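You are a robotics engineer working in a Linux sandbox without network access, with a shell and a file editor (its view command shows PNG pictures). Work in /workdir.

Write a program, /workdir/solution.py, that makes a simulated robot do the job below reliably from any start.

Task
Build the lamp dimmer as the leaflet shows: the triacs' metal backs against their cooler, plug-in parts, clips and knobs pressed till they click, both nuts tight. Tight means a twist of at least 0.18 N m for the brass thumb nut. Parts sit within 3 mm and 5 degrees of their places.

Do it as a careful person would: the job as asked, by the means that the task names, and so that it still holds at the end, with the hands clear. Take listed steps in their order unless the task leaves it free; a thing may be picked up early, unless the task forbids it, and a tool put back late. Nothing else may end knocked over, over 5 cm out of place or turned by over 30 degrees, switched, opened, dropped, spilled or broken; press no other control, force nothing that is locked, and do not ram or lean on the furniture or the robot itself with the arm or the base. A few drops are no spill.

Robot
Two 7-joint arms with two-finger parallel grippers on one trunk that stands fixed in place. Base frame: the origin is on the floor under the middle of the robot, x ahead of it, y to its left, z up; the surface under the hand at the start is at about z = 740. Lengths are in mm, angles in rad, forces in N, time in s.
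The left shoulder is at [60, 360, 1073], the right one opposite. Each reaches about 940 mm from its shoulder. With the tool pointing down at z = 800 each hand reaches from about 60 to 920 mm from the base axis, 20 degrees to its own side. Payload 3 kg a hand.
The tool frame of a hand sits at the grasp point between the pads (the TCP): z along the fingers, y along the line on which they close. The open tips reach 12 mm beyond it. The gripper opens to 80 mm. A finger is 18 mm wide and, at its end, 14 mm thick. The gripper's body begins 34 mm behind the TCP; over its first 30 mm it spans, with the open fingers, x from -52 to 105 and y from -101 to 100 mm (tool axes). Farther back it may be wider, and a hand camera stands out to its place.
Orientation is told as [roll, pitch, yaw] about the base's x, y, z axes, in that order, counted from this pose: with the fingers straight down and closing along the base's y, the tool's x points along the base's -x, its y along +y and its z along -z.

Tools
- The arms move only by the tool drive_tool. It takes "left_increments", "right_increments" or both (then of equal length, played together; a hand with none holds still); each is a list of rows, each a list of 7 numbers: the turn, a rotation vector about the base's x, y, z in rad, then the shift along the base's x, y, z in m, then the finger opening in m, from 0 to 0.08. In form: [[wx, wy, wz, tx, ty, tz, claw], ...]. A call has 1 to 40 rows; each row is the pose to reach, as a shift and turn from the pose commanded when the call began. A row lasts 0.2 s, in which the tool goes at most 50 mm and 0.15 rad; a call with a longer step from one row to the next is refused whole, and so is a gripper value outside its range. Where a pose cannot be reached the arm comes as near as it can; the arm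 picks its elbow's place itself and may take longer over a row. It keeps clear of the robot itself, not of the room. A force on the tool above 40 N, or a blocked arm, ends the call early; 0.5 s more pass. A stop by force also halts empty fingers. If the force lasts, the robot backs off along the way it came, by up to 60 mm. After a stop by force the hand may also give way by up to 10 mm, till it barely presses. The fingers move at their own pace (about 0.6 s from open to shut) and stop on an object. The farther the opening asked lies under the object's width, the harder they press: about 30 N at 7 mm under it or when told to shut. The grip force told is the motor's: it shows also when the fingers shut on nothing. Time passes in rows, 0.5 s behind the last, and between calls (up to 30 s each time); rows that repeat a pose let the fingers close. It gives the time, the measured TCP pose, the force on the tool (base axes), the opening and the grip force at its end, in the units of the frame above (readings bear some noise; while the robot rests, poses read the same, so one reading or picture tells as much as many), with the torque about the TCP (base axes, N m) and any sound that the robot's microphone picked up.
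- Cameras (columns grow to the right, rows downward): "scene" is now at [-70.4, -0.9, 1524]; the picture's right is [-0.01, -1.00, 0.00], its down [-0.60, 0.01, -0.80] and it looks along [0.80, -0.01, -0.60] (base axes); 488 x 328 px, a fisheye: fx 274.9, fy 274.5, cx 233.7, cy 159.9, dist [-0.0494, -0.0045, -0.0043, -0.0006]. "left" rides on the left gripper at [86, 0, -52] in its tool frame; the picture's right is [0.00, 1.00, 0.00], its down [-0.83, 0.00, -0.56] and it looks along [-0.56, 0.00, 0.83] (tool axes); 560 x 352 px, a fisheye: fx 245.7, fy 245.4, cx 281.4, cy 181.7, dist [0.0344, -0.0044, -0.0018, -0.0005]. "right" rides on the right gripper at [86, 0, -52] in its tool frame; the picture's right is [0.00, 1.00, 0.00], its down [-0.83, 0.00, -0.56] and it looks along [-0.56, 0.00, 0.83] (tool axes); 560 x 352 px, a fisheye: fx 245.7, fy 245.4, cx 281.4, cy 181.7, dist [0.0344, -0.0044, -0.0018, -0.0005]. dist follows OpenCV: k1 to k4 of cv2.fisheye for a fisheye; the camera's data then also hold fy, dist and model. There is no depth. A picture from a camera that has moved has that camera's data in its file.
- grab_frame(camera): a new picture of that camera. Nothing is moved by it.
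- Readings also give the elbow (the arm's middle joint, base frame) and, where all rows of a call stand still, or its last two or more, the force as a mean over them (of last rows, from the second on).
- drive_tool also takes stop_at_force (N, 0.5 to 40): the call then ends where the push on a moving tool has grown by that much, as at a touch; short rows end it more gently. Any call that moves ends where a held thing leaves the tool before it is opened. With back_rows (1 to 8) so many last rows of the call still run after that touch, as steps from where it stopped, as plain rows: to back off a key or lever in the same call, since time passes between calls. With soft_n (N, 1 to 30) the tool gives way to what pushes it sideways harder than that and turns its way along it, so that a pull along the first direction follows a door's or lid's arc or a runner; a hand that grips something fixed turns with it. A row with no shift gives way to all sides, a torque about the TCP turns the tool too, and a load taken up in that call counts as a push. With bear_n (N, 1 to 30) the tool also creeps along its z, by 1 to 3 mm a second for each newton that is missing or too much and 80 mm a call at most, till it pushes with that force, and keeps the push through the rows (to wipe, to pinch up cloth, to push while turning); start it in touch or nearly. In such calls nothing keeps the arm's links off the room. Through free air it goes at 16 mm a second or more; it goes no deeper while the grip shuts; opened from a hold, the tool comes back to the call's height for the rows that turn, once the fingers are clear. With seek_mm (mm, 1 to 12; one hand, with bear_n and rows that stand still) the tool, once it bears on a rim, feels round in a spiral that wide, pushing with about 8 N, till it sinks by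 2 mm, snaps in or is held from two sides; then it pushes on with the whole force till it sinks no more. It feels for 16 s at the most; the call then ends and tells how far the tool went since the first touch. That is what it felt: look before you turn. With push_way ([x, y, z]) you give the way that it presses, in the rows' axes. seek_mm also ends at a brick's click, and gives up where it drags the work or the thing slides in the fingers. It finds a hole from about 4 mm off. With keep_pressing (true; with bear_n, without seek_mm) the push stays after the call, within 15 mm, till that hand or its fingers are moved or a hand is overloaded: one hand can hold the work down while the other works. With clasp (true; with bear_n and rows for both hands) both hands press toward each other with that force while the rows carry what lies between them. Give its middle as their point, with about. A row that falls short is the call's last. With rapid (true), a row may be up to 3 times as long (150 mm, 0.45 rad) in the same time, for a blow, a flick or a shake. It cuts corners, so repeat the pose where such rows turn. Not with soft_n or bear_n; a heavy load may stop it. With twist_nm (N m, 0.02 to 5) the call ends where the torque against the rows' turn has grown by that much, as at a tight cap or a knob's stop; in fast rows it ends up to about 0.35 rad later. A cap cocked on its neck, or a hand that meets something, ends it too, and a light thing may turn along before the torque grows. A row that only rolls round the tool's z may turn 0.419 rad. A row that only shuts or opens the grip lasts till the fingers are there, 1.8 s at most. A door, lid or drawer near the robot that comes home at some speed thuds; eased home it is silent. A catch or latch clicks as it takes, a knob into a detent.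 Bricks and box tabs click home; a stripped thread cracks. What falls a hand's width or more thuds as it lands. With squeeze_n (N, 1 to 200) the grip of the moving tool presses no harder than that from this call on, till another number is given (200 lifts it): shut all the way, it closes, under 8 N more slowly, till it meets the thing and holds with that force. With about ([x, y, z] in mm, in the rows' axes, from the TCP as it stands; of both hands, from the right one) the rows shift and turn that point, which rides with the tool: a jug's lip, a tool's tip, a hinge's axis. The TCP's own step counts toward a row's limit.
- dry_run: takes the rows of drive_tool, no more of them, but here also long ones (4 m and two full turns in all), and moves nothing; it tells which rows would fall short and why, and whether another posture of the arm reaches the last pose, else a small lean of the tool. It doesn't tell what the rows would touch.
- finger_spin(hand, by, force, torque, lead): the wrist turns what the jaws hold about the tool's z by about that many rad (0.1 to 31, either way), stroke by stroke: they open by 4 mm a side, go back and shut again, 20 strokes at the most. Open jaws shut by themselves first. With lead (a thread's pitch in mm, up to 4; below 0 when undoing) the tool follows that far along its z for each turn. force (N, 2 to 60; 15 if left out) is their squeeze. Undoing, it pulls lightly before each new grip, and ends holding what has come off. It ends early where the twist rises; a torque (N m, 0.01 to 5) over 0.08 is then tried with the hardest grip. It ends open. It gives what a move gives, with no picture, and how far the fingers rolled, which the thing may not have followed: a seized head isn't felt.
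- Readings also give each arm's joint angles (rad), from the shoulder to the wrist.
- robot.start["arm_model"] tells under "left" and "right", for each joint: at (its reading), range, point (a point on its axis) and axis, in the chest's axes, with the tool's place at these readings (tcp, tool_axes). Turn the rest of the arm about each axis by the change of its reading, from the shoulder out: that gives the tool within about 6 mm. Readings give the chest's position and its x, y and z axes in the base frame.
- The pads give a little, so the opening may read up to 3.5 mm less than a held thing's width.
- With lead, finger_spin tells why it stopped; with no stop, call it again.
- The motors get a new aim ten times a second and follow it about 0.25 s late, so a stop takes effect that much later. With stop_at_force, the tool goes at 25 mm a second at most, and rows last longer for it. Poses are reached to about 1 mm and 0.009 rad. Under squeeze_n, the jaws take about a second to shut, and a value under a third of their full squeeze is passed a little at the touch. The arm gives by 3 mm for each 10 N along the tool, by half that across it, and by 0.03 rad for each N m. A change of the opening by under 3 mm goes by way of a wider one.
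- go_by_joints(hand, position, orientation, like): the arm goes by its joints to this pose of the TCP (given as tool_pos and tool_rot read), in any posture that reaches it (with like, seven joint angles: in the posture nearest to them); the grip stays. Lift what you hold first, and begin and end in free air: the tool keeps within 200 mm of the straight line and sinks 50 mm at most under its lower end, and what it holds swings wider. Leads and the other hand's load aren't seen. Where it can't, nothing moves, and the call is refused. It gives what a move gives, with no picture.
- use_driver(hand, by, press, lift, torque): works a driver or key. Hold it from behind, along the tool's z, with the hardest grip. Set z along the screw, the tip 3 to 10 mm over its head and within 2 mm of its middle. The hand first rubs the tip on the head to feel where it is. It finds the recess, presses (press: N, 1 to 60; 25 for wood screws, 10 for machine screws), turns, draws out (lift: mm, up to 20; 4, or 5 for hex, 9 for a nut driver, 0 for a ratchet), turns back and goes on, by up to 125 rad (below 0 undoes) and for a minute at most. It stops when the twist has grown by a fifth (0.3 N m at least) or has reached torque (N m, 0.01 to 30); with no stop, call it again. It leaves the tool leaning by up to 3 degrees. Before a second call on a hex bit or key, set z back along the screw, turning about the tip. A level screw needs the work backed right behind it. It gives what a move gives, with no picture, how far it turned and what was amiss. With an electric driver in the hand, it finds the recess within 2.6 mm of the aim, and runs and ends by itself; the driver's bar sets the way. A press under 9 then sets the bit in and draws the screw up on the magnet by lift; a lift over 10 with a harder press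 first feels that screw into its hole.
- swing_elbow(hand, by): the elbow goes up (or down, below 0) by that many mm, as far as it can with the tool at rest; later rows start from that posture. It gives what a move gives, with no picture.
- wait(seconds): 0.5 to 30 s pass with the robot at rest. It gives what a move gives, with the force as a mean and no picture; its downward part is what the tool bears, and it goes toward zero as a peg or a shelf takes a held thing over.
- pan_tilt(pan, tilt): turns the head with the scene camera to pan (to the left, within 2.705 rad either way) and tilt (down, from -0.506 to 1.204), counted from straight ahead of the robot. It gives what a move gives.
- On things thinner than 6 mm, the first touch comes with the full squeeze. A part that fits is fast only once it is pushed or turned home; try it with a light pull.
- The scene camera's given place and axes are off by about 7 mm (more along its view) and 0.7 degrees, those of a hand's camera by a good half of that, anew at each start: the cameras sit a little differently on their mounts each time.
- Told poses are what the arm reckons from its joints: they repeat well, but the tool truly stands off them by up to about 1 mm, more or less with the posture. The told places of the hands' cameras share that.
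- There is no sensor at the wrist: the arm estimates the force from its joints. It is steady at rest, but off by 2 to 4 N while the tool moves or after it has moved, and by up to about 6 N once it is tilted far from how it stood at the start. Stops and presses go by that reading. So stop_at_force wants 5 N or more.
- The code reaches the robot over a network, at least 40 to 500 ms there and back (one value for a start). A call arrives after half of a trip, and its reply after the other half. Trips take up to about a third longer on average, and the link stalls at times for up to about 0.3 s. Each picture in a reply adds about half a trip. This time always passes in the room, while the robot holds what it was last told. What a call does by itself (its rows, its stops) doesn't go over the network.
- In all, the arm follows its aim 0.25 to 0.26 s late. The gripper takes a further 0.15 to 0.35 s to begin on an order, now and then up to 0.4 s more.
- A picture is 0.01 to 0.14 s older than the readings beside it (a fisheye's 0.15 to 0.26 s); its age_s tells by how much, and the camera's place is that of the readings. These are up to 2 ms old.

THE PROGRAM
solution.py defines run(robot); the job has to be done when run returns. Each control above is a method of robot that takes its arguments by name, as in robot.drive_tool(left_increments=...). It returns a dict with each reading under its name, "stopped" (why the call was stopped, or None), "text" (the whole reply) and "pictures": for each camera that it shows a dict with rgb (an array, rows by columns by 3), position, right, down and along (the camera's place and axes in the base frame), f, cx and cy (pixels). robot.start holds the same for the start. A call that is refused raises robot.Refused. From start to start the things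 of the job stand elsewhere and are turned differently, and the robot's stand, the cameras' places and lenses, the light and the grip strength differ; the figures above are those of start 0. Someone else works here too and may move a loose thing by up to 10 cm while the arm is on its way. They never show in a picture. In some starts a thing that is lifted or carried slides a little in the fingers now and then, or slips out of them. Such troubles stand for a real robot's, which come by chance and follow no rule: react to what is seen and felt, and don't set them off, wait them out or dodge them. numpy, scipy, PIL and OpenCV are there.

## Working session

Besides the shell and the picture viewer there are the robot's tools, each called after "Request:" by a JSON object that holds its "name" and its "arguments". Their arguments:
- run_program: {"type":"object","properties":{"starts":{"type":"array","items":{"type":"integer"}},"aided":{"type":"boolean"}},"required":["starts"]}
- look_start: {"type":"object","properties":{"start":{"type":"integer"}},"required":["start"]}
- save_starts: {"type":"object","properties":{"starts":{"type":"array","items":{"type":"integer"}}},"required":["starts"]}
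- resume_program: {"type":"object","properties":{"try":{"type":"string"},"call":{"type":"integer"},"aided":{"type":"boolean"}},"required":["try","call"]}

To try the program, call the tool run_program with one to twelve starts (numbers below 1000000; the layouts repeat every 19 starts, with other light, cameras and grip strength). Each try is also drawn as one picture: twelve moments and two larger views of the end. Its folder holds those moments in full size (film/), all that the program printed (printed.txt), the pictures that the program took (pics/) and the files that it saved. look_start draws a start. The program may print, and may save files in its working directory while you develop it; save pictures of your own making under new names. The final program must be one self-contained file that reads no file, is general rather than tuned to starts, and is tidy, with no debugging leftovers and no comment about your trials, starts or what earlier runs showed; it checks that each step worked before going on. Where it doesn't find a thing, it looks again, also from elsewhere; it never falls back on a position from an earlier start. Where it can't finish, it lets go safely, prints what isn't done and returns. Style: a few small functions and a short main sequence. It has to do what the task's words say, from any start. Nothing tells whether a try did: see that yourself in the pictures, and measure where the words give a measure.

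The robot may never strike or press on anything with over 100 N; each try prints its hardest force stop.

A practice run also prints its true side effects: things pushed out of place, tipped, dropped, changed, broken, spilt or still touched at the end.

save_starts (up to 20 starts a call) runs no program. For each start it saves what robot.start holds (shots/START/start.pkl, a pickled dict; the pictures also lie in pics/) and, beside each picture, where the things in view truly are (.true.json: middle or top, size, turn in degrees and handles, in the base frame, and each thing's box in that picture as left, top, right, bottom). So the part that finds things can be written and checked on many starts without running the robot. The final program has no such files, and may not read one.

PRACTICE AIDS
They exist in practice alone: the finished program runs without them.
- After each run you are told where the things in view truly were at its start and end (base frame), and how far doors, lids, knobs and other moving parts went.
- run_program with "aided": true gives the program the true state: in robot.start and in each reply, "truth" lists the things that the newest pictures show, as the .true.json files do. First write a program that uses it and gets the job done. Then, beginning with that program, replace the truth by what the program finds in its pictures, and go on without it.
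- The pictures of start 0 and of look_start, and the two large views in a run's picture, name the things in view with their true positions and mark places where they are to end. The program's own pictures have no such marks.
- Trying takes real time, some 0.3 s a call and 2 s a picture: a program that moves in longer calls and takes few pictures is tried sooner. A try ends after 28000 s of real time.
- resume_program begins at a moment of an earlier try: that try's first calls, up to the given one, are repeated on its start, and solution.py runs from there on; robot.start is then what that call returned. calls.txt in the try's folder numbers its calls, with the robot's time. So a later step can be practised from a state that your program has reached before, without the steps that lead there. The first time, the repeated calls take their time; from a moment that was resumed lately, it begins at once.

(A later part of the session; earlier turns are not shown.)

```bash
cd /workdir; wc -l src/*.py; ls runs | tail -30; cat src/a_geom.py src/b_shapes.py
```

```text
  255 src/a_geom.py
  100 src/b_shapes.py
  131 src/c_vision.py
  201 src/d_kinds.py
  112 src/d_search.py
  148 src/e_arm.py
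  234 src/f_cell.py
  274 src/g_grips.py
  429 src/h_steps.py
 1884 total
010_start0
010_start12
010_start16
010_start20
010_start3
010_start32
010_start7
010_start9
011_start3
012_start12
012_start3
013_start0
013_start12
013_start16
013_start3
013_start7
013_start9
014_start0
014_start1
014_start3
014_start4
014_start7
014_start9
015_start10
015_start13
015_start15
015_start17
015_start5
015_start6
015_start8
"""Builds the lamp dimmer of the leaflet with two arms.

Every part is known as a few coloured convex solids. Parts are found by their colours and measured by
their edges in the pictures of the hand cameras. Grips are chosen for clearance and reach, and a part
that lies on its side is passed from hand to hand. Lengths are in mm, poses are 4 x 4 matrices.
"""
import copy
import functools
import itertools
import warnings

import cv2
import numpy as np
from scipy.spatial import ConvexHull, cKDTree
from scipy.spatial.transform import Rotation

RANDOM = np.random.default_rng(0)
ATTEMPTS = 10


class Trouble(Exception):
    """A step did not work out."""


# ---------------------------------------------------------------- poses

def pose(place=(0, 0, 0), axes=np.eye(3)):
    T = np.eye(4)
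    T[:3, :3], T[:3, 3] = axes, place
    return T


def shift(x=0, y=0, z=0):
    return pose((x, y, z))


def turn(axis, degrees):
    return pose(axes=Rotation.from_euler(axis, degrees, degrees=True).as_matrix())


def nudge(step):
    """The poses for steps of three shifts and a rotation vector."""
    step = np.asarray(step, float)
    T = np.zeros(step.shape[:-1] + (4, 4))
    T[..., :3, :3] = Rotation.from_rotvec(step[..., 3:]).as_matrix()
    T[..., :3, 3], T[..., 3, 3] = step[..., :3], 1
    return T


def inv(T):
    return np.linalg.inv(T)


def apply(T, points):
    return points @ np.swapaxes(T[..., :3, :3], -1, -2) + T[..., None, :3, 3]


def norm(v):
    return np.sqrt(np.einsum('...i,...i->...', v, v))


def unit(v):
    return v / np.maximum(norm(v), 1e-9)[..., None]


def apart(A, B):
    """The distance in mm and the angle in degrees between two poses."""
    cosine = (np.einsum('...ij,...ij->...', A[..., :3, :3], B[..., :3, :3]) - 1) / 2
    return norm(A[..., :3, 3] - B[..., :3, 3]), np.degrees(np.arccos(np.clip(cosine, -1, 1)))


def upright(T):
    """The nearest pose whose z axis points straight up or down."""
    axis = np.cross(T[:3, 2], [0, 0, np.sign(T[2, 2])])
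    return pose(T[:3, 3], Rotation.from_rotvec(unit(axis) * np.arcsin(min(norm(axis), 1))).as_matrix() @ T[:3, :3])


def directions(count):
    """Unit vectors spread evenly over the sphere."""
    z, around = 1 - (2 * np.arange(count) + 1) / count, np.arange(count) * 2.39996
    return np.c_[np.sqrt(1 - z * z) * np.cos(around), np.sqrt(1 - z * z) * np.sin(around), z]


def frame(z):
    """A turn that takes the z axis to a direction."""
    x = unit(np.cross([.1, .9, .3] if abs(z[1]) < .7 * norm(z) else [.9, .1, .3], z))
    return pose(axes=np.c_[x, np.cross(unit(z), x), unit(z)])


# ---------------------------------------------------------------- solids

SIGHTS = directions(150)


class Solid:
    """The convex hull of some corners, in one colour. Faint solids are not used for measuring."""

    def __init__(self, corners, colour, faint=False):
        self.corners, self.colour, self.faint = np.array(corners, float), colour, faint
        hull = ConvexHull(self.corners)
        self.planes = np.unique(hull.equations.round(5) + 0., axis=0)
        self.middle = (self.corners.min(0) + self.corners.max(0)) / 2
        self.radius = norm(self.corners - self.middle).max()
        self.triangles, self.normals = self.corners[hull.simplices], hull.equations[:, :3]
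        self.edges = [(*self.corners[np.delete(hull.simplices[i], k)], self.normals[i], self.normals[j])
                      for i, others in enumerate(hull.neighbors) for k, j in enumerate(others)
                      if j > i and self.normals[i] @ self.normals[j] < .9999]

    def distance(self, points):
        """About how far points lie outside; below zero inside."""
        return (self.planes[:, :3] @ points.T + self.planes[:, 3:]).max(0)

    def moved(self, T):
        return Solid(apply(T, self.corners), self.colour, self.faint)

    def entry(self, origin, rays):
        """How far the rays run till they enter; infinite where they miss or start close by."""
        slope = self.planes[:, :3] @ rays.T + 1e-12
        run = -(self.planes[:, :3] @ np.atleast_2d(origin).T + self.planes[:, 3:]) / slope
        enter, leave = np.where(slope < 0, run, -np.inf).max(0), np.where(slope > 0, run, np.inf).min(0)
        return np.where((enter < leave) & (enter > 20), enter, np.inf)


def box(x, y, width, depth, low, high, colour, faint=False):
    return Solid(list(itertools.product((x - width / 2, x + width / 2), (y - depth / 2, y + depth / 2), (low, high))),
                 colour, faint)


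def drum(x, y, diameter, low, high, colour, faint=False):
    around = np.linspace(0, 2 * np.pi, 20 if diameter > 10 and not faint else 12, endpoint=False)
    return Solid([(x + diameter / 2 * np.cos(a), y + diameter / 2 * np.sin(a), z) for a in around for z in (low, high)],
                 colour, faint)


class Shape:
    """Solids in one frame, with sample points on their edges and faces."""

    def __init__(self, solids, spacing=1.5):
        self.solids, self.spacing = solids, spacing
        self.corners = np.vstack([s.corners for s in solids])
        self.middle = (self.corners.min(0) + self.corners.max(0)) / 2
        self.radius = norm(self.corners - self.middle).max()
        self.edges = self.dotted([s for s in solids if not s.faint], spacing)
        self.wire = self.dotted(solids, max(spacing, 3))[:, 0]

    @staticmethod
    def dotted(solids, spacing):
        """Points along the edges, each with its edge's direction and the normals of the two faces."""
        a, b, left, right = np.array([edge for s in solids for edge in s.edges]).reshape(-1, 4, 3).swapaxes(0, 1)
        count = np.ceil(norm(b - a) / spacing).astype(int)
        edge = np.repeat(np.arange(len(count)), count)
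        share = (np.arange(len(edge)) - (np.cumsum(count) - count)[edge] + .5) / count[edge]
        return np.stack([a[edge] + (b - a)[edge] * share[:, None], unit(b - a)[edge], left[edge], right[edge]], 1)

    def unhidden(self, points, slack):
        """Which points can be seen along each line of sight."""
        depth = self.cast((points + 300 * SIGHTS[:, None]).reshape(-1, 3), np.repeat(-SIGHTS, len(points), 0))[0]
        return depth.reshape(len(SIGHTS), -1) > 300 - slack

    def skin(self):
        """Points on the faces, their colours, and the area that each shows to each line of sight."""
        solids = [s for s in self.solids if s.colour != 'glass']
        areas = [norm(np.cross(*(s.triangles[:, 1:] - s.triangles[:, :1]).swapaxes(0, 1))) / 2 for s in solids]
        shares, rows = np.array([area.sum() ** .5 for area in areas]), []
        for solid, area, count in zip(solids, areas, np.ceil(300 * shares / shares.sum()).astype(int)):
            face = np.searchsorted(np.cumsum(area), (np.arange(count) + .5) / count * area.sum())
            a, b = np.sqrt((np.arange(count) * .7549 + .5) % 1), (np.arange(count) * .5698 + .5) % 1
            point = np.einsum('kn,nkc->nc', [1 - a, a * (1 - b), a * b], solid.triangles[face])
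            rows.append(np.c_[point, solid.normals[face] * area.sum() / count, np.full(count, COLOUR[solid.colour])])
        point, normal, colour = np.split(np.vstack(rows), [3, 6], 1)
        shown = np.clip(SIGHTS @ normal.T, 0, None) * self.unhidden(point, .01)
        used = shown.any(0)
        return point[used], colour[used, 0].astype(np.int32), shown[:, used].astype(np.float32)

    def rims(self):
        """Points on the edges, their directions, and the length that each shows to each line of sight."""
        solids = [s for s in self.solids if s.colour != 'glass']
        point, tangent, left, right = self.dotted(solids, self.spacing).swapaxes(0, 1)
        faces_a, faces_b, sharp = SIGHTS @ left.T > 0, SIGHTS @ right.T > 0, (left * right).sum(1) < .8
        shown = np.where(faces_a != faces_b, 1, .6 * faces_a * sharp) * np.sqrt(1.0001 - (SIGHTS @ tangent.T) ** 2)
        used = np.flatnonzero(shown.any(0))
        stride = len(used) // 300 + 1
        used = used[::stride]
        shown = shown[:, used] * self.unhidden(point[used], .3) * self.spacing * stride
        return point[used], tangent[used], shown.astype(np.float32)

    def cast(self, origin, rays):
        """The distance and the colour of what each ray meets first; glass lets rays pass."""
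        depth, colour = np.full(len(rays), np.inf), np.full(len(rays), COLOUR['unknown'])
        for solid in self.solids:
            offset = solid.middle - origin
            along = (offset * rays).sum(-1) if offset.ndim > 1 else rays @ offset
            near = np.flatnonzero((offset * offset).sum(-1) - along * along < solid.radius ** 2)
            if len(near) and solid.colour != 'glass':
                run = solid.entry(origin[near] if origin.ndim > 1 else origin, rays[near])
                first = run < depth[near]
                depth[near[first]], colour[near[first]] = run[first], COLOUR[solid.colour]
        return depth, colour


class Thing:
    """A shape at a pose."""

    def __init__(self, shape, T):
        self.shape, self.T = shape, T

    @property
    def middle(self):
        return self.T[:3, :3] @ self.shape.middle + self.T[:3, 3]


def cast(things, origin, rays):
    """The distance and the colour of what each ray meets first among the things."""
    depth, colour = np.full(len(rays), np.inf), np.full(len(rays), COLOUR['unknown'])
    for thing in things:
        offset = thing.middle - origin
        along = (offset * rays).sum(-1) if offset.ndim > 1 else rays @ offset
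        near = np.flatnonzero((offset * offset).sum(-1) - along * along < thing.shape.radius ** 2)
        if len(near):
            start = ((origin[near] if origin.ndim > 1 else origin) - thing.T[:3, 3]) @ thing.T[:3, :3]
            run, met = thing.shape.cast(start, rays[near] @ thing.T[:3, :3])
            first = run < depth[near]
            depth[near[first]], colour[near[first]] = run[first], met[first]
    return depth, colour


def gaps(shape, poses, things, limit=8.):
    """How far the shape stays from the things at each of its poses, up to a limit; below zero it cuts in."""
    gap = np.full(len(poses), float(limit))
    corners = apply(poses, shape.corners)
    low, high = corners.min((0, 1)) - limit, corners.max((0, 1)) + limit
    things = [t for t in things if norm(t.middle - np.clip(t.middle, low, high)) < t.shape.radius]
    wire = np.vstack([apply(t.T, t.shape.wire) for t in things] + [np.zeros((0, 3))]).astype(np.float32)
    back = inv(poses)
    for solid in shape.solids if len(wire) else []:
        span = apply(poses, solid.corners)
        lows, highs = span.min(1) - limit, span.max(1) + limit
        near = wire[((wire > lows.min(0)) & (wire < highs.max(0))).all(1)]
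        if len(near):
            rows = np.flatnonzero(((highs > near.min(0)) & (lows < near.max(0))).all(1))
            rows = rows[cKDTree((lows + highs)[rows]).indices] if len(rows) > 16 else rows
            for chunk in np.split(rows, range(16, len(rows), 16)) if len(rows) else []:
                points = near[((near > lows[chunk].min(0)) & (near < highs[chunk].max(0))).all(1)]
                planes = (solid.planes @ back[chunk]).astype(np.float32)
                gap[chunk] = np.minimum(gap[chunk], (planes[..., :3] @ points.T + planes[..., 3:]).max(1).min(1, initial=limit))
    owner = np.repeat(np.arange(len(poses)), len(shape.corners))
    for thing in things:
        points = apply(inv(thing.T), corners.reshape(-1, 3))
        near = np.flatnonzero(((points > thing.shape.corners.min(0) - limit)
                               & (points < thing.shape.corners.max(0) + limit)).all(1))
        for solid in thing.shape.solids if len(near) else []:
            np.minimum.at(gap, owner[near], solid.distance(points[near]))
    return gap


# ---------------------------------------------------------------- what things look like
# Each material's red, green and blue where the mat is 1, 1, 1, and how far it strays from them in
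# brightness, in red against blue and in green (a triangular root of the covariance of the logarithms).

TINTS = dict(
    unknown=(.6, .6, .6, .8, 0, .3, 0, 0, .2),
    glass=(.6, .6, .6, .8, 0, .3, 0, 0, .2),
    pin=(.6, .6, .6, .8, 0, .3, 0, 0, .2),
    metal=(.62, .61, .60, .31, .016, .063, -.030, -.021, .041),
    mat=(.95, .95, .95, .17, .000, .021, .000, .000, .013),
    table=(.48, .65, .84, .18, -.002, .038, -.000, -.003, .014),
    pink=(.80, .53, .57, .43, -.018, .029, .004, -.009, .018),
    grey=(.50, .51, .54, .46, -.005, .029, -.002, .003, .015),
    dark=(.12, .13, .13, .45, -.119, .259, -.010, .032, .045),
    slate=(.28, .26, .27, .36, -.006, .066, .005, -.020, .026),
    black=(.18, .19, .19, .40, -.000, .048, -.003, .003, .021),
    blue=(.34, .41, .54, .39, .005, .050, -.001, .002, .016),
    green=(.28, .52, .37, .26, .017, .041, -.027, -.032, .033),
    white=(1.17, 1.14, 1.12, .26, -.015, .024, -.006, .003, .013),
    line=(1.05, .94, .57, .17, -.052, .105, -.018, .036, .015),
    yellow=(.89, .76, .33, .41, -.096, .140, -.038, .055, .017),
    red=(.85, .33, .30, .38, -.045, .100, .011, -.033, .018),
    brass=(1.02, .84, .45, .42, -.001, .094, -.006, .010, .019),
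    coil=(.79, .62, .24, .32, -.075, .107, -.017, .033, .031),
    pad=(.23, .22, .23, .19, -.003, .034, .000, .000, .017),
    hand=(.76, .77, .80, .21, -.002, .027, -.000, -.000, .013))
COLOUR = {name: k for k, name in enumerate(TINTS)}
TINT, SPREAD = np.split(np.array(list(TINTS.values()), np.float32), [3], 1)
BOTH = (-1, 1)

# The kit's frame lies on the mat under the base: x along the base, y to its back, z up.
KIT = Shape(
    [box(0, 0, 759, 298.6, -8, -.1, 'dark', faint=True), box(0, 0, 759, 298.6, -.1, 0, 'mat'), box(0, 0, 210.8, 141, 0, 11.8, 'grey')]
    + [solid for s in BOTH for solid in (box(0, 144.6 * s, 752, 3, -1, .02, 'line', faint=True),
                                         box(374.5 * s, 0, 3, 292, -1, .02, 'line', faint=True))]
    + [solid for s in BOTH for solid in (drum(85 * s, 0, 8.6, 12, 76.6, 'metal'), drum(85 * s, 0, 6, 76.6, 87.7, 'metal'),
                                         box(0, 61 * s, 100, 2, 12, 16, 'grey', faint=True))]
    + [solid for s in BOTH for t in BOTH for solid in (box(109.5 * s, 64.7 * t, 6, 25.6, 0, 7, 'grey'),
                                                       box(99.7 * s, 74.5 * t, 25.6, 6, 0, 7, 'grey'))]
    + [drum(x, y, 7.7, 12, 20, 'grey') for x, y in ((-70, -48), (70, -48), (-70, 48), (70, 48), (0, -27), (0, 8))], 3)
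HOLDERS = [Shape([solid], 3) for solid in (
    [box(x, -115, 26, 15.2, 0, 13.5, 'pink') for x in (160, 205)]
    + [box(x, -51.5, 14, 22, 0, 10, 'pink') for x in (263, 347)]
    + [box(x, -112, 16, 33.4, 0, 10.5, 'pink') for x in (-160, -210)]
    + [box(x, -115, 38, 15.4, 0, 10.5, 'pink') for x in (-270, -330)]
    + [box(-300, -58, 30.8, 15.8, 0, 10.5, 'pink')]
    + [box(x, -55, 15.4, 7.3, 0, 15.5, 'grey') for x in (160, 205)]
    + [drum(x, -115, 5, 0, 9, 'grey', faint=True) for x in (265, 325)]
    + [drum(x, -52, 4.5, 0, 6.5, 'grey', faint=True) for x in (-160, -220)]
    + [box(x, 70, 8, 100, 0, 10, 'grey') for x in (192, 328)])]
TABLE = Shape([box(0, 180, 1200, 760, -60, -8, 'table', faint=True)], 500)
WALL = Shape([box(810, 0, 400, 3000, -200, 1200, 'unknown', faint=True)], 500)
LEAFLET = Shape([Solid([(x, y, z) for x in (-210, 210) for y, z in ((0, 0), (101.6, 279), (200, 0))], 'unknown')], 8)

# The parts' frames lie as the kit's does once they are built in; z is 0 where they rest.
BOARD = Shape(
    [box(0, 0, 189.8, 119.8, -1.6, 0, 'green'), box(0, -43, 24.2, 10.3, 0, 9.1, 'white')]
    + [solid for s in BOTH for solid in (
        box(21 * s, -11, 31.8, 10.3, 0, 9.1, 'white'), box(58 * s, -4, 12.3, 27.2, 0, 9.1, 'white'),
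        box(22 * s, 26, 21.2, 9.2, 0, 14, 'white'), box(76 * s, 46, 21.6, 13.6, 0, 14.5, 'green'),
        drum(40 * s, -43, 17.8, 0, 17.5, 'metal'), drum(40 * s, -43, 6, 17.5, 73, 'metal'),
        drum(84.8 * s, 0, 13.8, 0, .1, 'brass'), drum(42 * s, 43.6, 8.5, 0, .1, 'brass'))], 3)
TRIAC = Shape([box(0, 0, 15.6, 4.6, 0, 20.9, 'slate'), box(0, 2.3, 13.3, .2, .3, 20.6, 'metal')]
              + [box(x, 0, 1.2, .8, -12, 0, 'pin') for x in (-5.4, 0, 5.4)])
COOLER = Shape(
    [box(0, -10.5, 91.5, 2.7, 14.6, 35, 'black')]
    + [box(x * s, 1.5, 1.5, 21, 14.6, 31, 'black') for x in (3, 9, 34) for s in BOTH]
    + [solid for s in BOTH for solid in (box(41.9 * s, 1.5, 7.7, 21, 0, 31, 'black'), drum(42 * s, 2, 3.6, -7.5, 0, 'pin'))], 2)
CLIP = Shape([box(0, 0, 13.5, 5.3, 15.3, 25, 'blue'), box(0, 0, 14, 11.7, 13.8, 15.3, 'blue')]
             + [Solid([(x, y * s, z) for x in (-7, 7) for y, z in ((4.4, 14.3), (5.9, 14.3), (5.5, 0), (7, 0))], 'blue') for s in BOTH])
CHOKE = Shape([box(0, 0, 14.9, 27.7, 0, 3.2, 'black')]
              + [drum(0, 0, d, -x, x, colour).moved(shift(z=16.1) @ turn('y', 90)) for d, x, colour in ((24, 5, 'coil'), (10.7, 5.1, 'unknown'))]
              + [box(0, 9 * s, 1.6, 1.6, -7.8, 0, 'pin') for s in BOTH])
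CAPACITOR = Shape([box(0, 0, 25.8, 9.7, 0, 18.6, 'yellow')] + [box(11.25 * s, 0, 1.6, 1.6, -7.8, 0, 'pin') for s in BOTH])
FUSE = Shape([box(0, 0, 23.4, 9.6, 0, 17.6, 'red')] + [box(7.5 * s, 0, 1.6, 1.6, -7.8, 0, 'pin') for s in BOTH])
COVER = Shape([box(0, 0, 205, 135, 0, 67.8, 'glass'), box(0, 5, 67, 11.7, 83, 92.7, 'black')]
              + [solid for s in BOTH for solid in (box(30 * s, 5, 7, 11.7, 68, 83, 'black'),
                                                   box(40 * s, -22, 30, 8.2, 67.7, 67.9, 'white'))], 3)
NUT = Shape([drum(0, 0, 25.6, 5.5, 15, 'brass'), drum(0, 0, 14, 0, 5.5, 'brass'), drum(0, 0, 6.7, -.1, 15.1, 'dark')])
KNOB = Shape([drum(0, 0, 22.4, 0, 16.5, 'black'), drum(0, 0, 17.2, 16.5, 16.9, 'white')])

# The hand in its tool frame; a finger's frame lies on the face of its pad.
TIP = [(x * s, z) for s in BOTH for x, z in ((8.8, -5.2), (8.8, 9.1), (5.7, 12.1))]
FINGER = [Solid([(x, y, z) for x, z in TIP for y in (0, 9.2)], 'pad'),
          Solid([(x, y, z) for x, z in TIP for y in (9.2, 14)], 'hand', faint=True),
          Solid([(9.5 * s, y, z) for s in BOTH for y, z in ((6, -5.2), (15, -5.2), (16, -22), (26, -22))], 'hand', faint=True),
          box(0, 18, 21, 17, -34, -22, 'hand', faint=True)]
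PALM = [Solid([(x * s, 101 * t, z) for s in BOTH for t in BOTH for x, z in ((18, -34), (21, -60), (31, -112))], 'hand', faint=True),
        box(-38, 0, 28, 32, -83, -43, 'hand', faint=True), box(87.5, 0, 35, 28, -85, -48, 'hand', faint=True),
        box(50, 0, 60, 28, -105, -78, 'hand', faint=True), box(0, 0, 150, 150, -168, -112, 'hand', faint=True),
        box(0, 0, 100, 100, -290, -168, 'hand', faint=True)]
LINK = Shape([Solid(directions(20) * 78, 'hand', faint=True)], 40)


@functools.lru_cache(maxsize=None)
def hand(width):
    """The whole hand at an opening."""
    return Shape([solid.moved(turn('z', side) @ shift(y=width / 2)) for side in (0, 180) for solid in FINGER] + PALM, 1)
```

```bash
cd /workdir; cat src/g_grips.py
```

```text
# ---------------------------------------------------------------- choosing grips

def across(axis, middle, size, turned=np.eye(4), cost=0.):
    """A block of a part that the fingers can take across one of its axes."""
    T = {'x': turn('z', -90), 'y': np.eye(4), 'z': turn('x', 90)}[axis]
    return shift(*middle) @ turned @ T, np.abs(T[:3, :3].T @ size), cost


HOLDS = dict(
    board=[across('y', (0, -11, 4.6), (60, 10.3, 9))]
    + [hold for s in BOTH for hold in (across('x', (58 * s, -4, 4.6), (12.3, 27, 9)), across('y', (22 * s, 26, 7), (21, 9.2, 14)))],
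    cover=[across('y', (0, 5, 88), (66, 12, 10)), across('x', (0, 5, 81), (67, 12, 24), cost=2)],
    cooler=[across('y', (0, 0, 23), (20, 24, 16)), across('x', (0, 2, 23), (19.5, 20, 16), cost=.5), across('z', (0, -10.5, 25), (90, 3, 20))]
    + [hold for s in BOTH for hold in (across('x', (42 * s, 1.5, 7), (8, 21, 14)), across('y', (40 * s, 0, 23), (12, 24, 16)),
                                       across('y', (42 * s, 1.5, 7), (8, 21, 14)), across('x', (39.6 * s, 2, 23), (12.8, 20, 16)))],
    triac=[across(axis, (0, 0, 10.5), (16, 5, 21)) for axis in 'xy'],
    clip=[across(axis, (0, 0, 20.3), (14, 5.3, 10)) for axis in 'xy'] + [across(axis, (0, 0, 7), (14, 13.6, 14), cost=3) for axis in 'xy'],
    choke=[across('x', (0, 0, 16), (11, 21, 21)), across('y', (0, 0, 1.6), (15, 28, 3)), across('z', (0, 0, 14.2), (11, 9, 28.6), cost=3.5)]
    + [across('y', (0, 0, 16), (10, 25, 7), turn('x', a)) for a in range(-45, 46, 15)],
    fuse=[across(axis, (0, 0, 9), (24, 10, 18)) for axis in 'xyz'],
    capacitor=[across(axis, (0, 0, 9.5), (26, 10, 19)) for axis in 'xyz'],
    nut=[across('y', (0, 0, 10), (7, 26, 10))],
    knob=[across('y', (0, 0, 8.5), (7, 23, 17))])


@functools.lru_cache(maxsize=None)
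def grips(kind):
    """The ways to hold a kind of part: the tool's poses in its frame, the widths, and how poor each hold is."""
    rows = []
    for H, (a, width, b), extra in HOLDS[kind.name]:
        face = np.stack(np.meshgrid(np.arange(.5 - a / 2, a / 2), 0, np.arange(.5 - b / 2, b / 2)), -1).reshape(-1, 3)
        flips = (0, 180) if kind.folds == 1 or H[2, 1] > .9 else (0,)
        for angle in range(0, 360, 10):
            T = H @ turn('y', angle)
            (x, _, z), weight = apply(turn('y', -angle), face).T, apply(inv(T), kind.mark[None])[0]
            for aside in np.arange(-int(x.max() / 4), int(x.max() / 4) + 1) * 4.:
                under = np.abs(x - aside) < 8.3
                for depth in (3.4, 5, 7, 9, 12, 16):
                    tips = z[under].min() + depth
                    touch = np.c_[x, z][under & (z < tips - 1) & (z > tips - 17)]
                    if len(touch) > 20 and tips < z.max() + 9:
                        lever = norm(np.r_[touch.mean(0), 0] - weight[[0, 2, 1]]) / np.sqrt(kind.shape.radius)
                        cost = extra + 4 / norm(touch.std(0)) + 40 / len(touch) + .3 * lever + abs(aside - touch[:, 0].mean()) / 12
                        rows += [(T @ shift(aside, 0, tips - 12.1) @ turn('z', flip), round(width), cost) for flip in flips]
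    G, width, cost = (np.array(column) for column in zip(*rows))
    free = clearance(G[:, None] @ [shift(z=-back) for back in (0, 10)], width + 3, [Thing(kind.shape, np.eye(4))]) > .6
    return G[free], width[free], cost[free]


def clearance(paths, openings, things, limit=5.):
    """The least gap between the things and the hand along each path of tool poses."""
    gap = np.full(len(paths), float(limit))
    for opening, step in itertools.product(np.unique(openings), range(paths.shape[1])):
        rows = np.flatnonzero((openings == opening) & (gap > -1))
        if len(rows):
            gap[rows] = np.minimum(gap[rows], gaps(hand(int(opening)), paths[rows, step], things, limit))
    return gap


def tilt(tools):
    return np.degrees(np.arccos(np.clip(-tools[..., 2, 2], -1, 1)))


class Grip:
    """An arm, the pose of its tool in the part's frame, the part's width there, and where the tool is to go."""

    def __init__(self, arm, G, width, cost=0., tool=None, number=None, opening=None):
        self.arm, self.G, self.width, self.cost, self.tool, self.number = arm, G, width, cost, tool, number
        self.opening = opening or width + 8

    def changed(self, **values):
        return Grip(**{**vars(self), **values})

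    @property
    def seat(self):
        return self.tool @ inv(self.G)


def options(cell, part, T, lifts, most_tilt, favoured=(), least_gap=1.):
    """The grips with which the arms can come to a part at a pose, and lift it from there; best first."""
    G, width, cost = grips(part.kind)
    number, things = np.tile(np.arange(len(G)), part.kind.folds), cell.things(part)
    G, width = (part.kind.same[:, None] @ G).reshape(-1, 4, 4), width[number]
    tools = T @ G
    cost = np.where(tilt(tools) <= most_tilt, cost[number] + (tilt(tools) / 40) ** 2 + .3 * RANDOM.random(len(G)), np.inf)
    cost[apply(tools, hand(20).corners)[..., 2].min(1) < cell.kit[2, 3] - 7.5] = np.inf
    rows = np.argsort(cost - 3 * np.isin(number, favoured))[:min(np.isfinite(cost).sum(), 1400)]
    paths = np.concatenate([tools[rows, None] @ [shift(z=-back) for back in (0, 12, 30, 60)],
                            [shift(z=up) for up in lifts] @ tools[rows, None]], 1)
    gap = clearance(paths, width[rows] + 4, things, 6)
    rows, paths, gap = (values[gap > least_gap] for values in (rows, paths, gap))
    roomy = clearance(paths, width[rows] + 9, things, 2) >= np.minimum(gap, 2)
    cost[rows] += np.where(gap > 1, 4 / np.maximum(gap, 1), 8 - 4 * gap) - .6 * roomy
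    found = []
    for arm in cell.arms if len(rows) else []:
        q, strain = arm.solve(tools[rows])
        strain += arm.solve(shift(z=max(lifts)) @ tools[rows], q)[1] + arm.solve(tools[rows] @ shift(z=-60), q)[1]
        strain[gaps(LINK, arm.links(q), things, 12).reshape(len(q), -1).min(1) < 12] = np.inf
        found += [Grip(arm, G[k], width[k], cost[k] + more / 6, tools[k], number[k], width[k] + 4 + 5 * wide)
                  for k, more, wide in zip(rows, strain, roomy) if np.isfinite(more)]
    return sorted(found, key=lambda grip: grip.cost)


def pick_options(cell, part, favoured=(), least_gap=1.):
    return options(cell, part, part.T, (30, 70), 55, favoured, least_gap)


def seat_options(cell, part, seat):
    """All grips from which an arm can seat the part, each with the tool's best pose at the seat."""
    found = options(cell, part, seat, (10, 22, part.kind.entry + 35), 2 if part.shape is NUT else 45)
    best = {(grip.arm, grip.number): grip for grip in found[::-1]}
    return [grip.changed(G=same @ grip.G) for grip in best.values() for same in part.kind.same]


def between_hands(pairs):
    """For pairs of grips: the least gap when either hand opens and backs off while the other holds the part."""
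    gap, backs = np.full(len(pairs), 6.), [shift(z=-back) for back in (0, 18, 45)]
    for order in pairs, [pair[::-1] for pair in pairs]:
        paths = np.array([inv(holding.G) @ leaving.G for holding, leaving in order])[:, None] @ backs
        held, opened = np.array([(holding.width, leaving.width + 8) for holding, leaving in order]).T
        for width in np.unique(held):
            rows = np.flatnonzero((held == width) & (gap > 0))
            gap[rows] = np.minimum(gap[rows], clearance(paths[rows], opened[rows], [Thing(hand(int(width)), np.eye(4))], 6))
    return gap


def pairings(firsts, seconds, worst=np.inf):
    """The pairs of grips in which one hand can take the part from the other, with their costs; best first."""
    def column(grips, value):
        return np.array([value(grip) for grip in grips], float)

    if not firsts or not seconds:
        return []
    facing = column(firsts, lambda grip: grip.G[:3, 2]) @ column(seconds, lambda grip: grip.G[:3, 2]).T
    cost = column(firsts, lambda grip: grip.cost)[:, None] + column(seconds, lambda grip: grip.cost) + 2 + 3 * np.clip(facing + .5, 0, 1)
    cost[(facing > -.1) | (column(firsts, lambda grip: grip.arm.sign)[:, None] == column(seconds, lambda grip: grip.arm.sign))] = np.inf
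    rows, found = np.flatnonzero(cost + 1 < worst), []
    rows = rows[np.argsort(cost.ravel()[rows] + 1.2 * np.log(RANDOM.random(len(rows))))][:12000]
    for chunk in np.split(rows, range(1000, len(rows), 1000)) if len(rows) else []:
        pairs = [(firsts[row // len(seconds)], seconds[row % len(seconds)]) for row in chunk]
        found += [(total + 8 / gap - 1, *pair) for total, gap, pair in zip(cost.ravel()[chunk], between_hands(pairs), pairs) if gap > 1.5]
        if len(found) > 150:
            break
    return sorted((pairing for pairing in found if pairing[0] < worst), key=lambda pairing: pairing[0])


def meeting(cell, part, first, second):
    """The part's pose low over the mat at which both arms can hold it, with their joint angles, or None."""
    left, right = (grip.G[:3, 2] for grip in sorted((first, second), key=lambda grip: -grip.arm.sign))
    y = unit(right - left)
    x = unit(np.cross(y, -(left + right) + [.001, .002, .003]))
    upright = inv(pose(part.shape.middle, np.c_[x, y, np.cross(x, y)]))
    poses = np.array([pose(apply(cell.kit, np.array([[0, -115., height]]))[0]) @ turn('z', yaw) @ turn('x', roll) @ turn('y', pitch) @ upright
                      for height in (140, 210) for yaw in (-35, 0, 35) for roll in (-20, 0, 20) for pitch in range(0, 360, 30)])
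    cost, angles = (poses[:, 2, 3] - cell.kit[2, 3]) / 70, []
    for grip in first, second:
        q, strain = grip.arm.solve(poses @ grip.G)
        cost += strain + grip.arm.solve(poses @ grip.G @ shift(z=-70), q)[1] + tilt(poses @ grip.G) / 45
        angles.append(q)
    for k in np.argsort(cost)[:min(np.isfinite(cost).sum(), 40)]:
        (a, b), (qa, qb) = (first.arm, second.arm), (q[k:k + 1] for q in angles)
        things = cell.things(part)
        if min(a.room(qa, things + [Thing(LINK, T) for T in b.links(qb)], load=False)[0],
               b.room(qb, things + [Thing(LINK, T) for T in a.links(qa)], load=False)[0]) >= 20:
            return poses[k], qa[0], qb[0]


def plan(cell, part, places):
    """The grip that takes a part and the grip that seats it, which may be the other hand's; or None."""
    picks, best = pick_options(cell, part, [place.number for place in places]), {(place.arm, place.number): place for place in places}
    direct = [(pick.cost + best[pick.arm, pick.number].cost, pick, best[pick.arm, pick.number]) for pick in picks if (pick.arm, pick.number) in best]
    cost, pick, place = min(direct, key=lambda choice: choice[0], default=(np.inf, None, None))
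    for _, first, second in pairings(picks[:600], [] if part.kind.large else places, cost - 2)[:60:4]:
        if meeting(cell, part, first, second):
            return first, second
    return pick and (pick, place.changed(G=pick.G))


# ---------------------------------------------------------------- choosing free places

@functools.lru_cache(maxsize=None)
def hand_room(radius):
    return Shape([drum(0, 0, 2 * radius, 3, 45, 'hand', faint=True), drum(0, 0, min(5 * radius, 210), 45, 150, 'hand', faint=True)], 50)


def lowest(part, T):
    return apply(T, part.shape.corners)[..., 2].min(-1)


def freedom(cell, part, poses):
    """A mark for how much room a hand would have round the part at each pose."""
    feet = np.array([shift(*(T @ shift(*part.shape.middle))[:2, 3], lowest(part, T)) for T in poses])
    rings = sum(gaps(hand_room(round(part.shape.radius) + more), feet, cell.things(part), 1) > 0 for more in (0, 5, 10, 16, 22))
    return rings + gaps(part.shape, poses, [other for other in cell.loose if other is not part], 60) / 30


def free_place(cell, arm, shunned=()):
    """The tool's pose at which the held part hangs just over a free place, far from some shunned things."""
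    part, things, large = arm.held, cell.obstacles(arm), arm.held.kind.large
    lie = upright(part.T) if large else part.T if tilt(arm.T) < 35 else DOWN @ arm.grip
    lie = pose(axes=lie[:3, :3]) @ shift(*-part.shape.middle)
    xs, ys = (range(-475, 476, 25), range(-110, 141, 25)) if part.shape is COVER else (range(-340, 341, 20), range(-115, 116, 23))
    spots = apply(cell.kit, np.array([(x, y, 0.) for x in xs for y in ys]))
    poses = np.array([shift(*spot) @ turn('z', RANDOM.uniform(-1, 1) * (50 if large else 100)) @ lie for spot in spots])
    poses[:, 2, 3] += cell.kit[2, 3] - lowest(part, poses)
    reach = np.max([norm(spots - each.pivots[0]) for each in ([arm] if large else cell.arms)], 0)
    cost = norm(spots - part.middle) / 400 + reach / 140 - freedom(cell, part, poses) - gaps(part.shape, poses, shunned, 170) / 20
    cost += 8 * (gaps(part.shape, shift(z=2) @ poses, things, 1) < 0)
    cost[apply(inv(cell.kit) @ poses, part.shape.corners)[..., 1].min(1) < -195] = np.inf
    poses = shift(z=18 if large else 8) @ poses
    q, strain = arm.solve(poses @ inv(arm.grip))
    cost = np.where(arm.room(q, things, 3) >= 2, cost + strain / 2, np.inf)
    if np.isinf(cost.min()):
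        raise Trouble(f'no place to put the {part.kind.name} down')
    return poses[cost.argmin()] @ inv(arm.grip)


def fingertips(point):
    """Poses of the tool, turned and leaning in all ways, in which the shut fingertips are at a point."""
    return np.array([shift(*point) @ turn('z', yaw) @ turn('y', lean) @ DOWN @ shift(z=-12.1)
                     for yaw in range(0, 360, 15) for lean in (0, -12, 12, -25, 25)])


def touches(cell, part, tools, step=np.eye(4)):
    """The arms and those of the poses to which the shut fingers can come down and then make a step; best first."""
    ways = [np.eye(4) + (step - np.eye(4)) * share for share in np.linspace(0, 1, int(norm(step[:3, 3]) / 10) + 2)]
    ways += [shift(z=up) @ way for up in (15, 50) for way in (ways[0], step)]
    gap, found = clearance(np.array(ways) @ tools[:, None], np.zeros(len(tools)), cell.things(part)), []
    tools, gap = tools[gap > 1], gap[gap > 1]
    for arm in cell.arms if len(tools) else []:
        q, strain = arm.solve(tools)
        strain += arm.solve(step @ tools, q)[1] + arm.solve(shift(z=50) @ tools, q)[1]
        cost = strain / 6 + tilt(tools) / 12 + 3 / gap
        found += [(cost[k], arm, tools[k]) for k in np.flatnonzero(np.isfinite(cost))]
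    return [touch[1:] for touch in sorted(found, key=lambda touch: touch[0])]


def top_of(part):
    """The point of a part's upper side that lies over its coloured body."""
    above = part.mark + [0, 0, 100]
    return above - [0, 0, min(cast([part], above, np.array([[0., 0, -1]]))[0][0], 100)]


def beside(part, way, height):
    """Poses of the tool in which the shut fingertips stand close behind a part, to push it along a way."""
    points = apply(part.T, part.shape.wire) - part.mark
    points = points[(np.abs(np.cross(points, way)[:, 2]) < 16) & (points[:, 2] + part.mark[2] > height - 2)]
    tools = fingertips([*(part.mark + way * (points @ way).min(initial=0))[:2], height])
    tools[:, :3, 3] -= way * (np.abs(way @ tools[:, :3, :2]) @ [9, 14] + 3.5)[:, None]
    return tools[gaps(hand(0), tools, [part]) > 2]


def ways_out(cell, part):
    """Arms, poses of their tools and steps with which the fingertips can push a part; to roomy places first."""
    steps = np.array([turn('z', way) @ shift(far) @ turn('z', -way) for way in range(0, 360, 20) for far in (15, 30, 50, 80)])
    paths = np.eye(4) + (steps[:, None] - np.eye(4)) * np.linspace(0, 1, 9)[:, None, None]
    gap = gaps(part.shape, (shift(z=3) @ paths @ part.T).reshape(-1, 4, 4), cell.things(part), 1).reshape(len(steps), -1)
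    scrape = np.clip(np.minimum(gap[:, 0], 0) - gap.min(1), 0, None)
    gain = freedom(cell, part, steps @ part.T) - scrape + 2 * RANDOM.random(len(steps))
    x, y, _ = apply(inv(cell.kit) @ steps, part.middle[None])[:, 0].T
    good = (y > min(y.mean() - 5, -175)) & (np.abs(x) < 480) & (scrape < 4)
    heights = np.arange(lowest(part, part.T) + 2, apply(part.T, part.shape.corners)[:, 2].max() - 2, 2.5)
    for step in steps[good][np.argsort(-gain[good])]:
        found = (touch for height in heights for touch in touches(cell, part, beside(part, unit(step[:3, 3]), height), step))
        yield from ((*touch, step) for touch in itertools.islice(found, 1))


def pick_cost(cell, part, T, gone=None):
    """What the best grip would cost if the part lay at a pose and a neighbour were gone."""
    imagined = copy.copy(cell)
    imagined.loose = [other for other in cell.loose if other not in (part, gone)]
    return min((grip.cost for grip in pick_options(imagined, Part(part.kind, T))), default=20)
```

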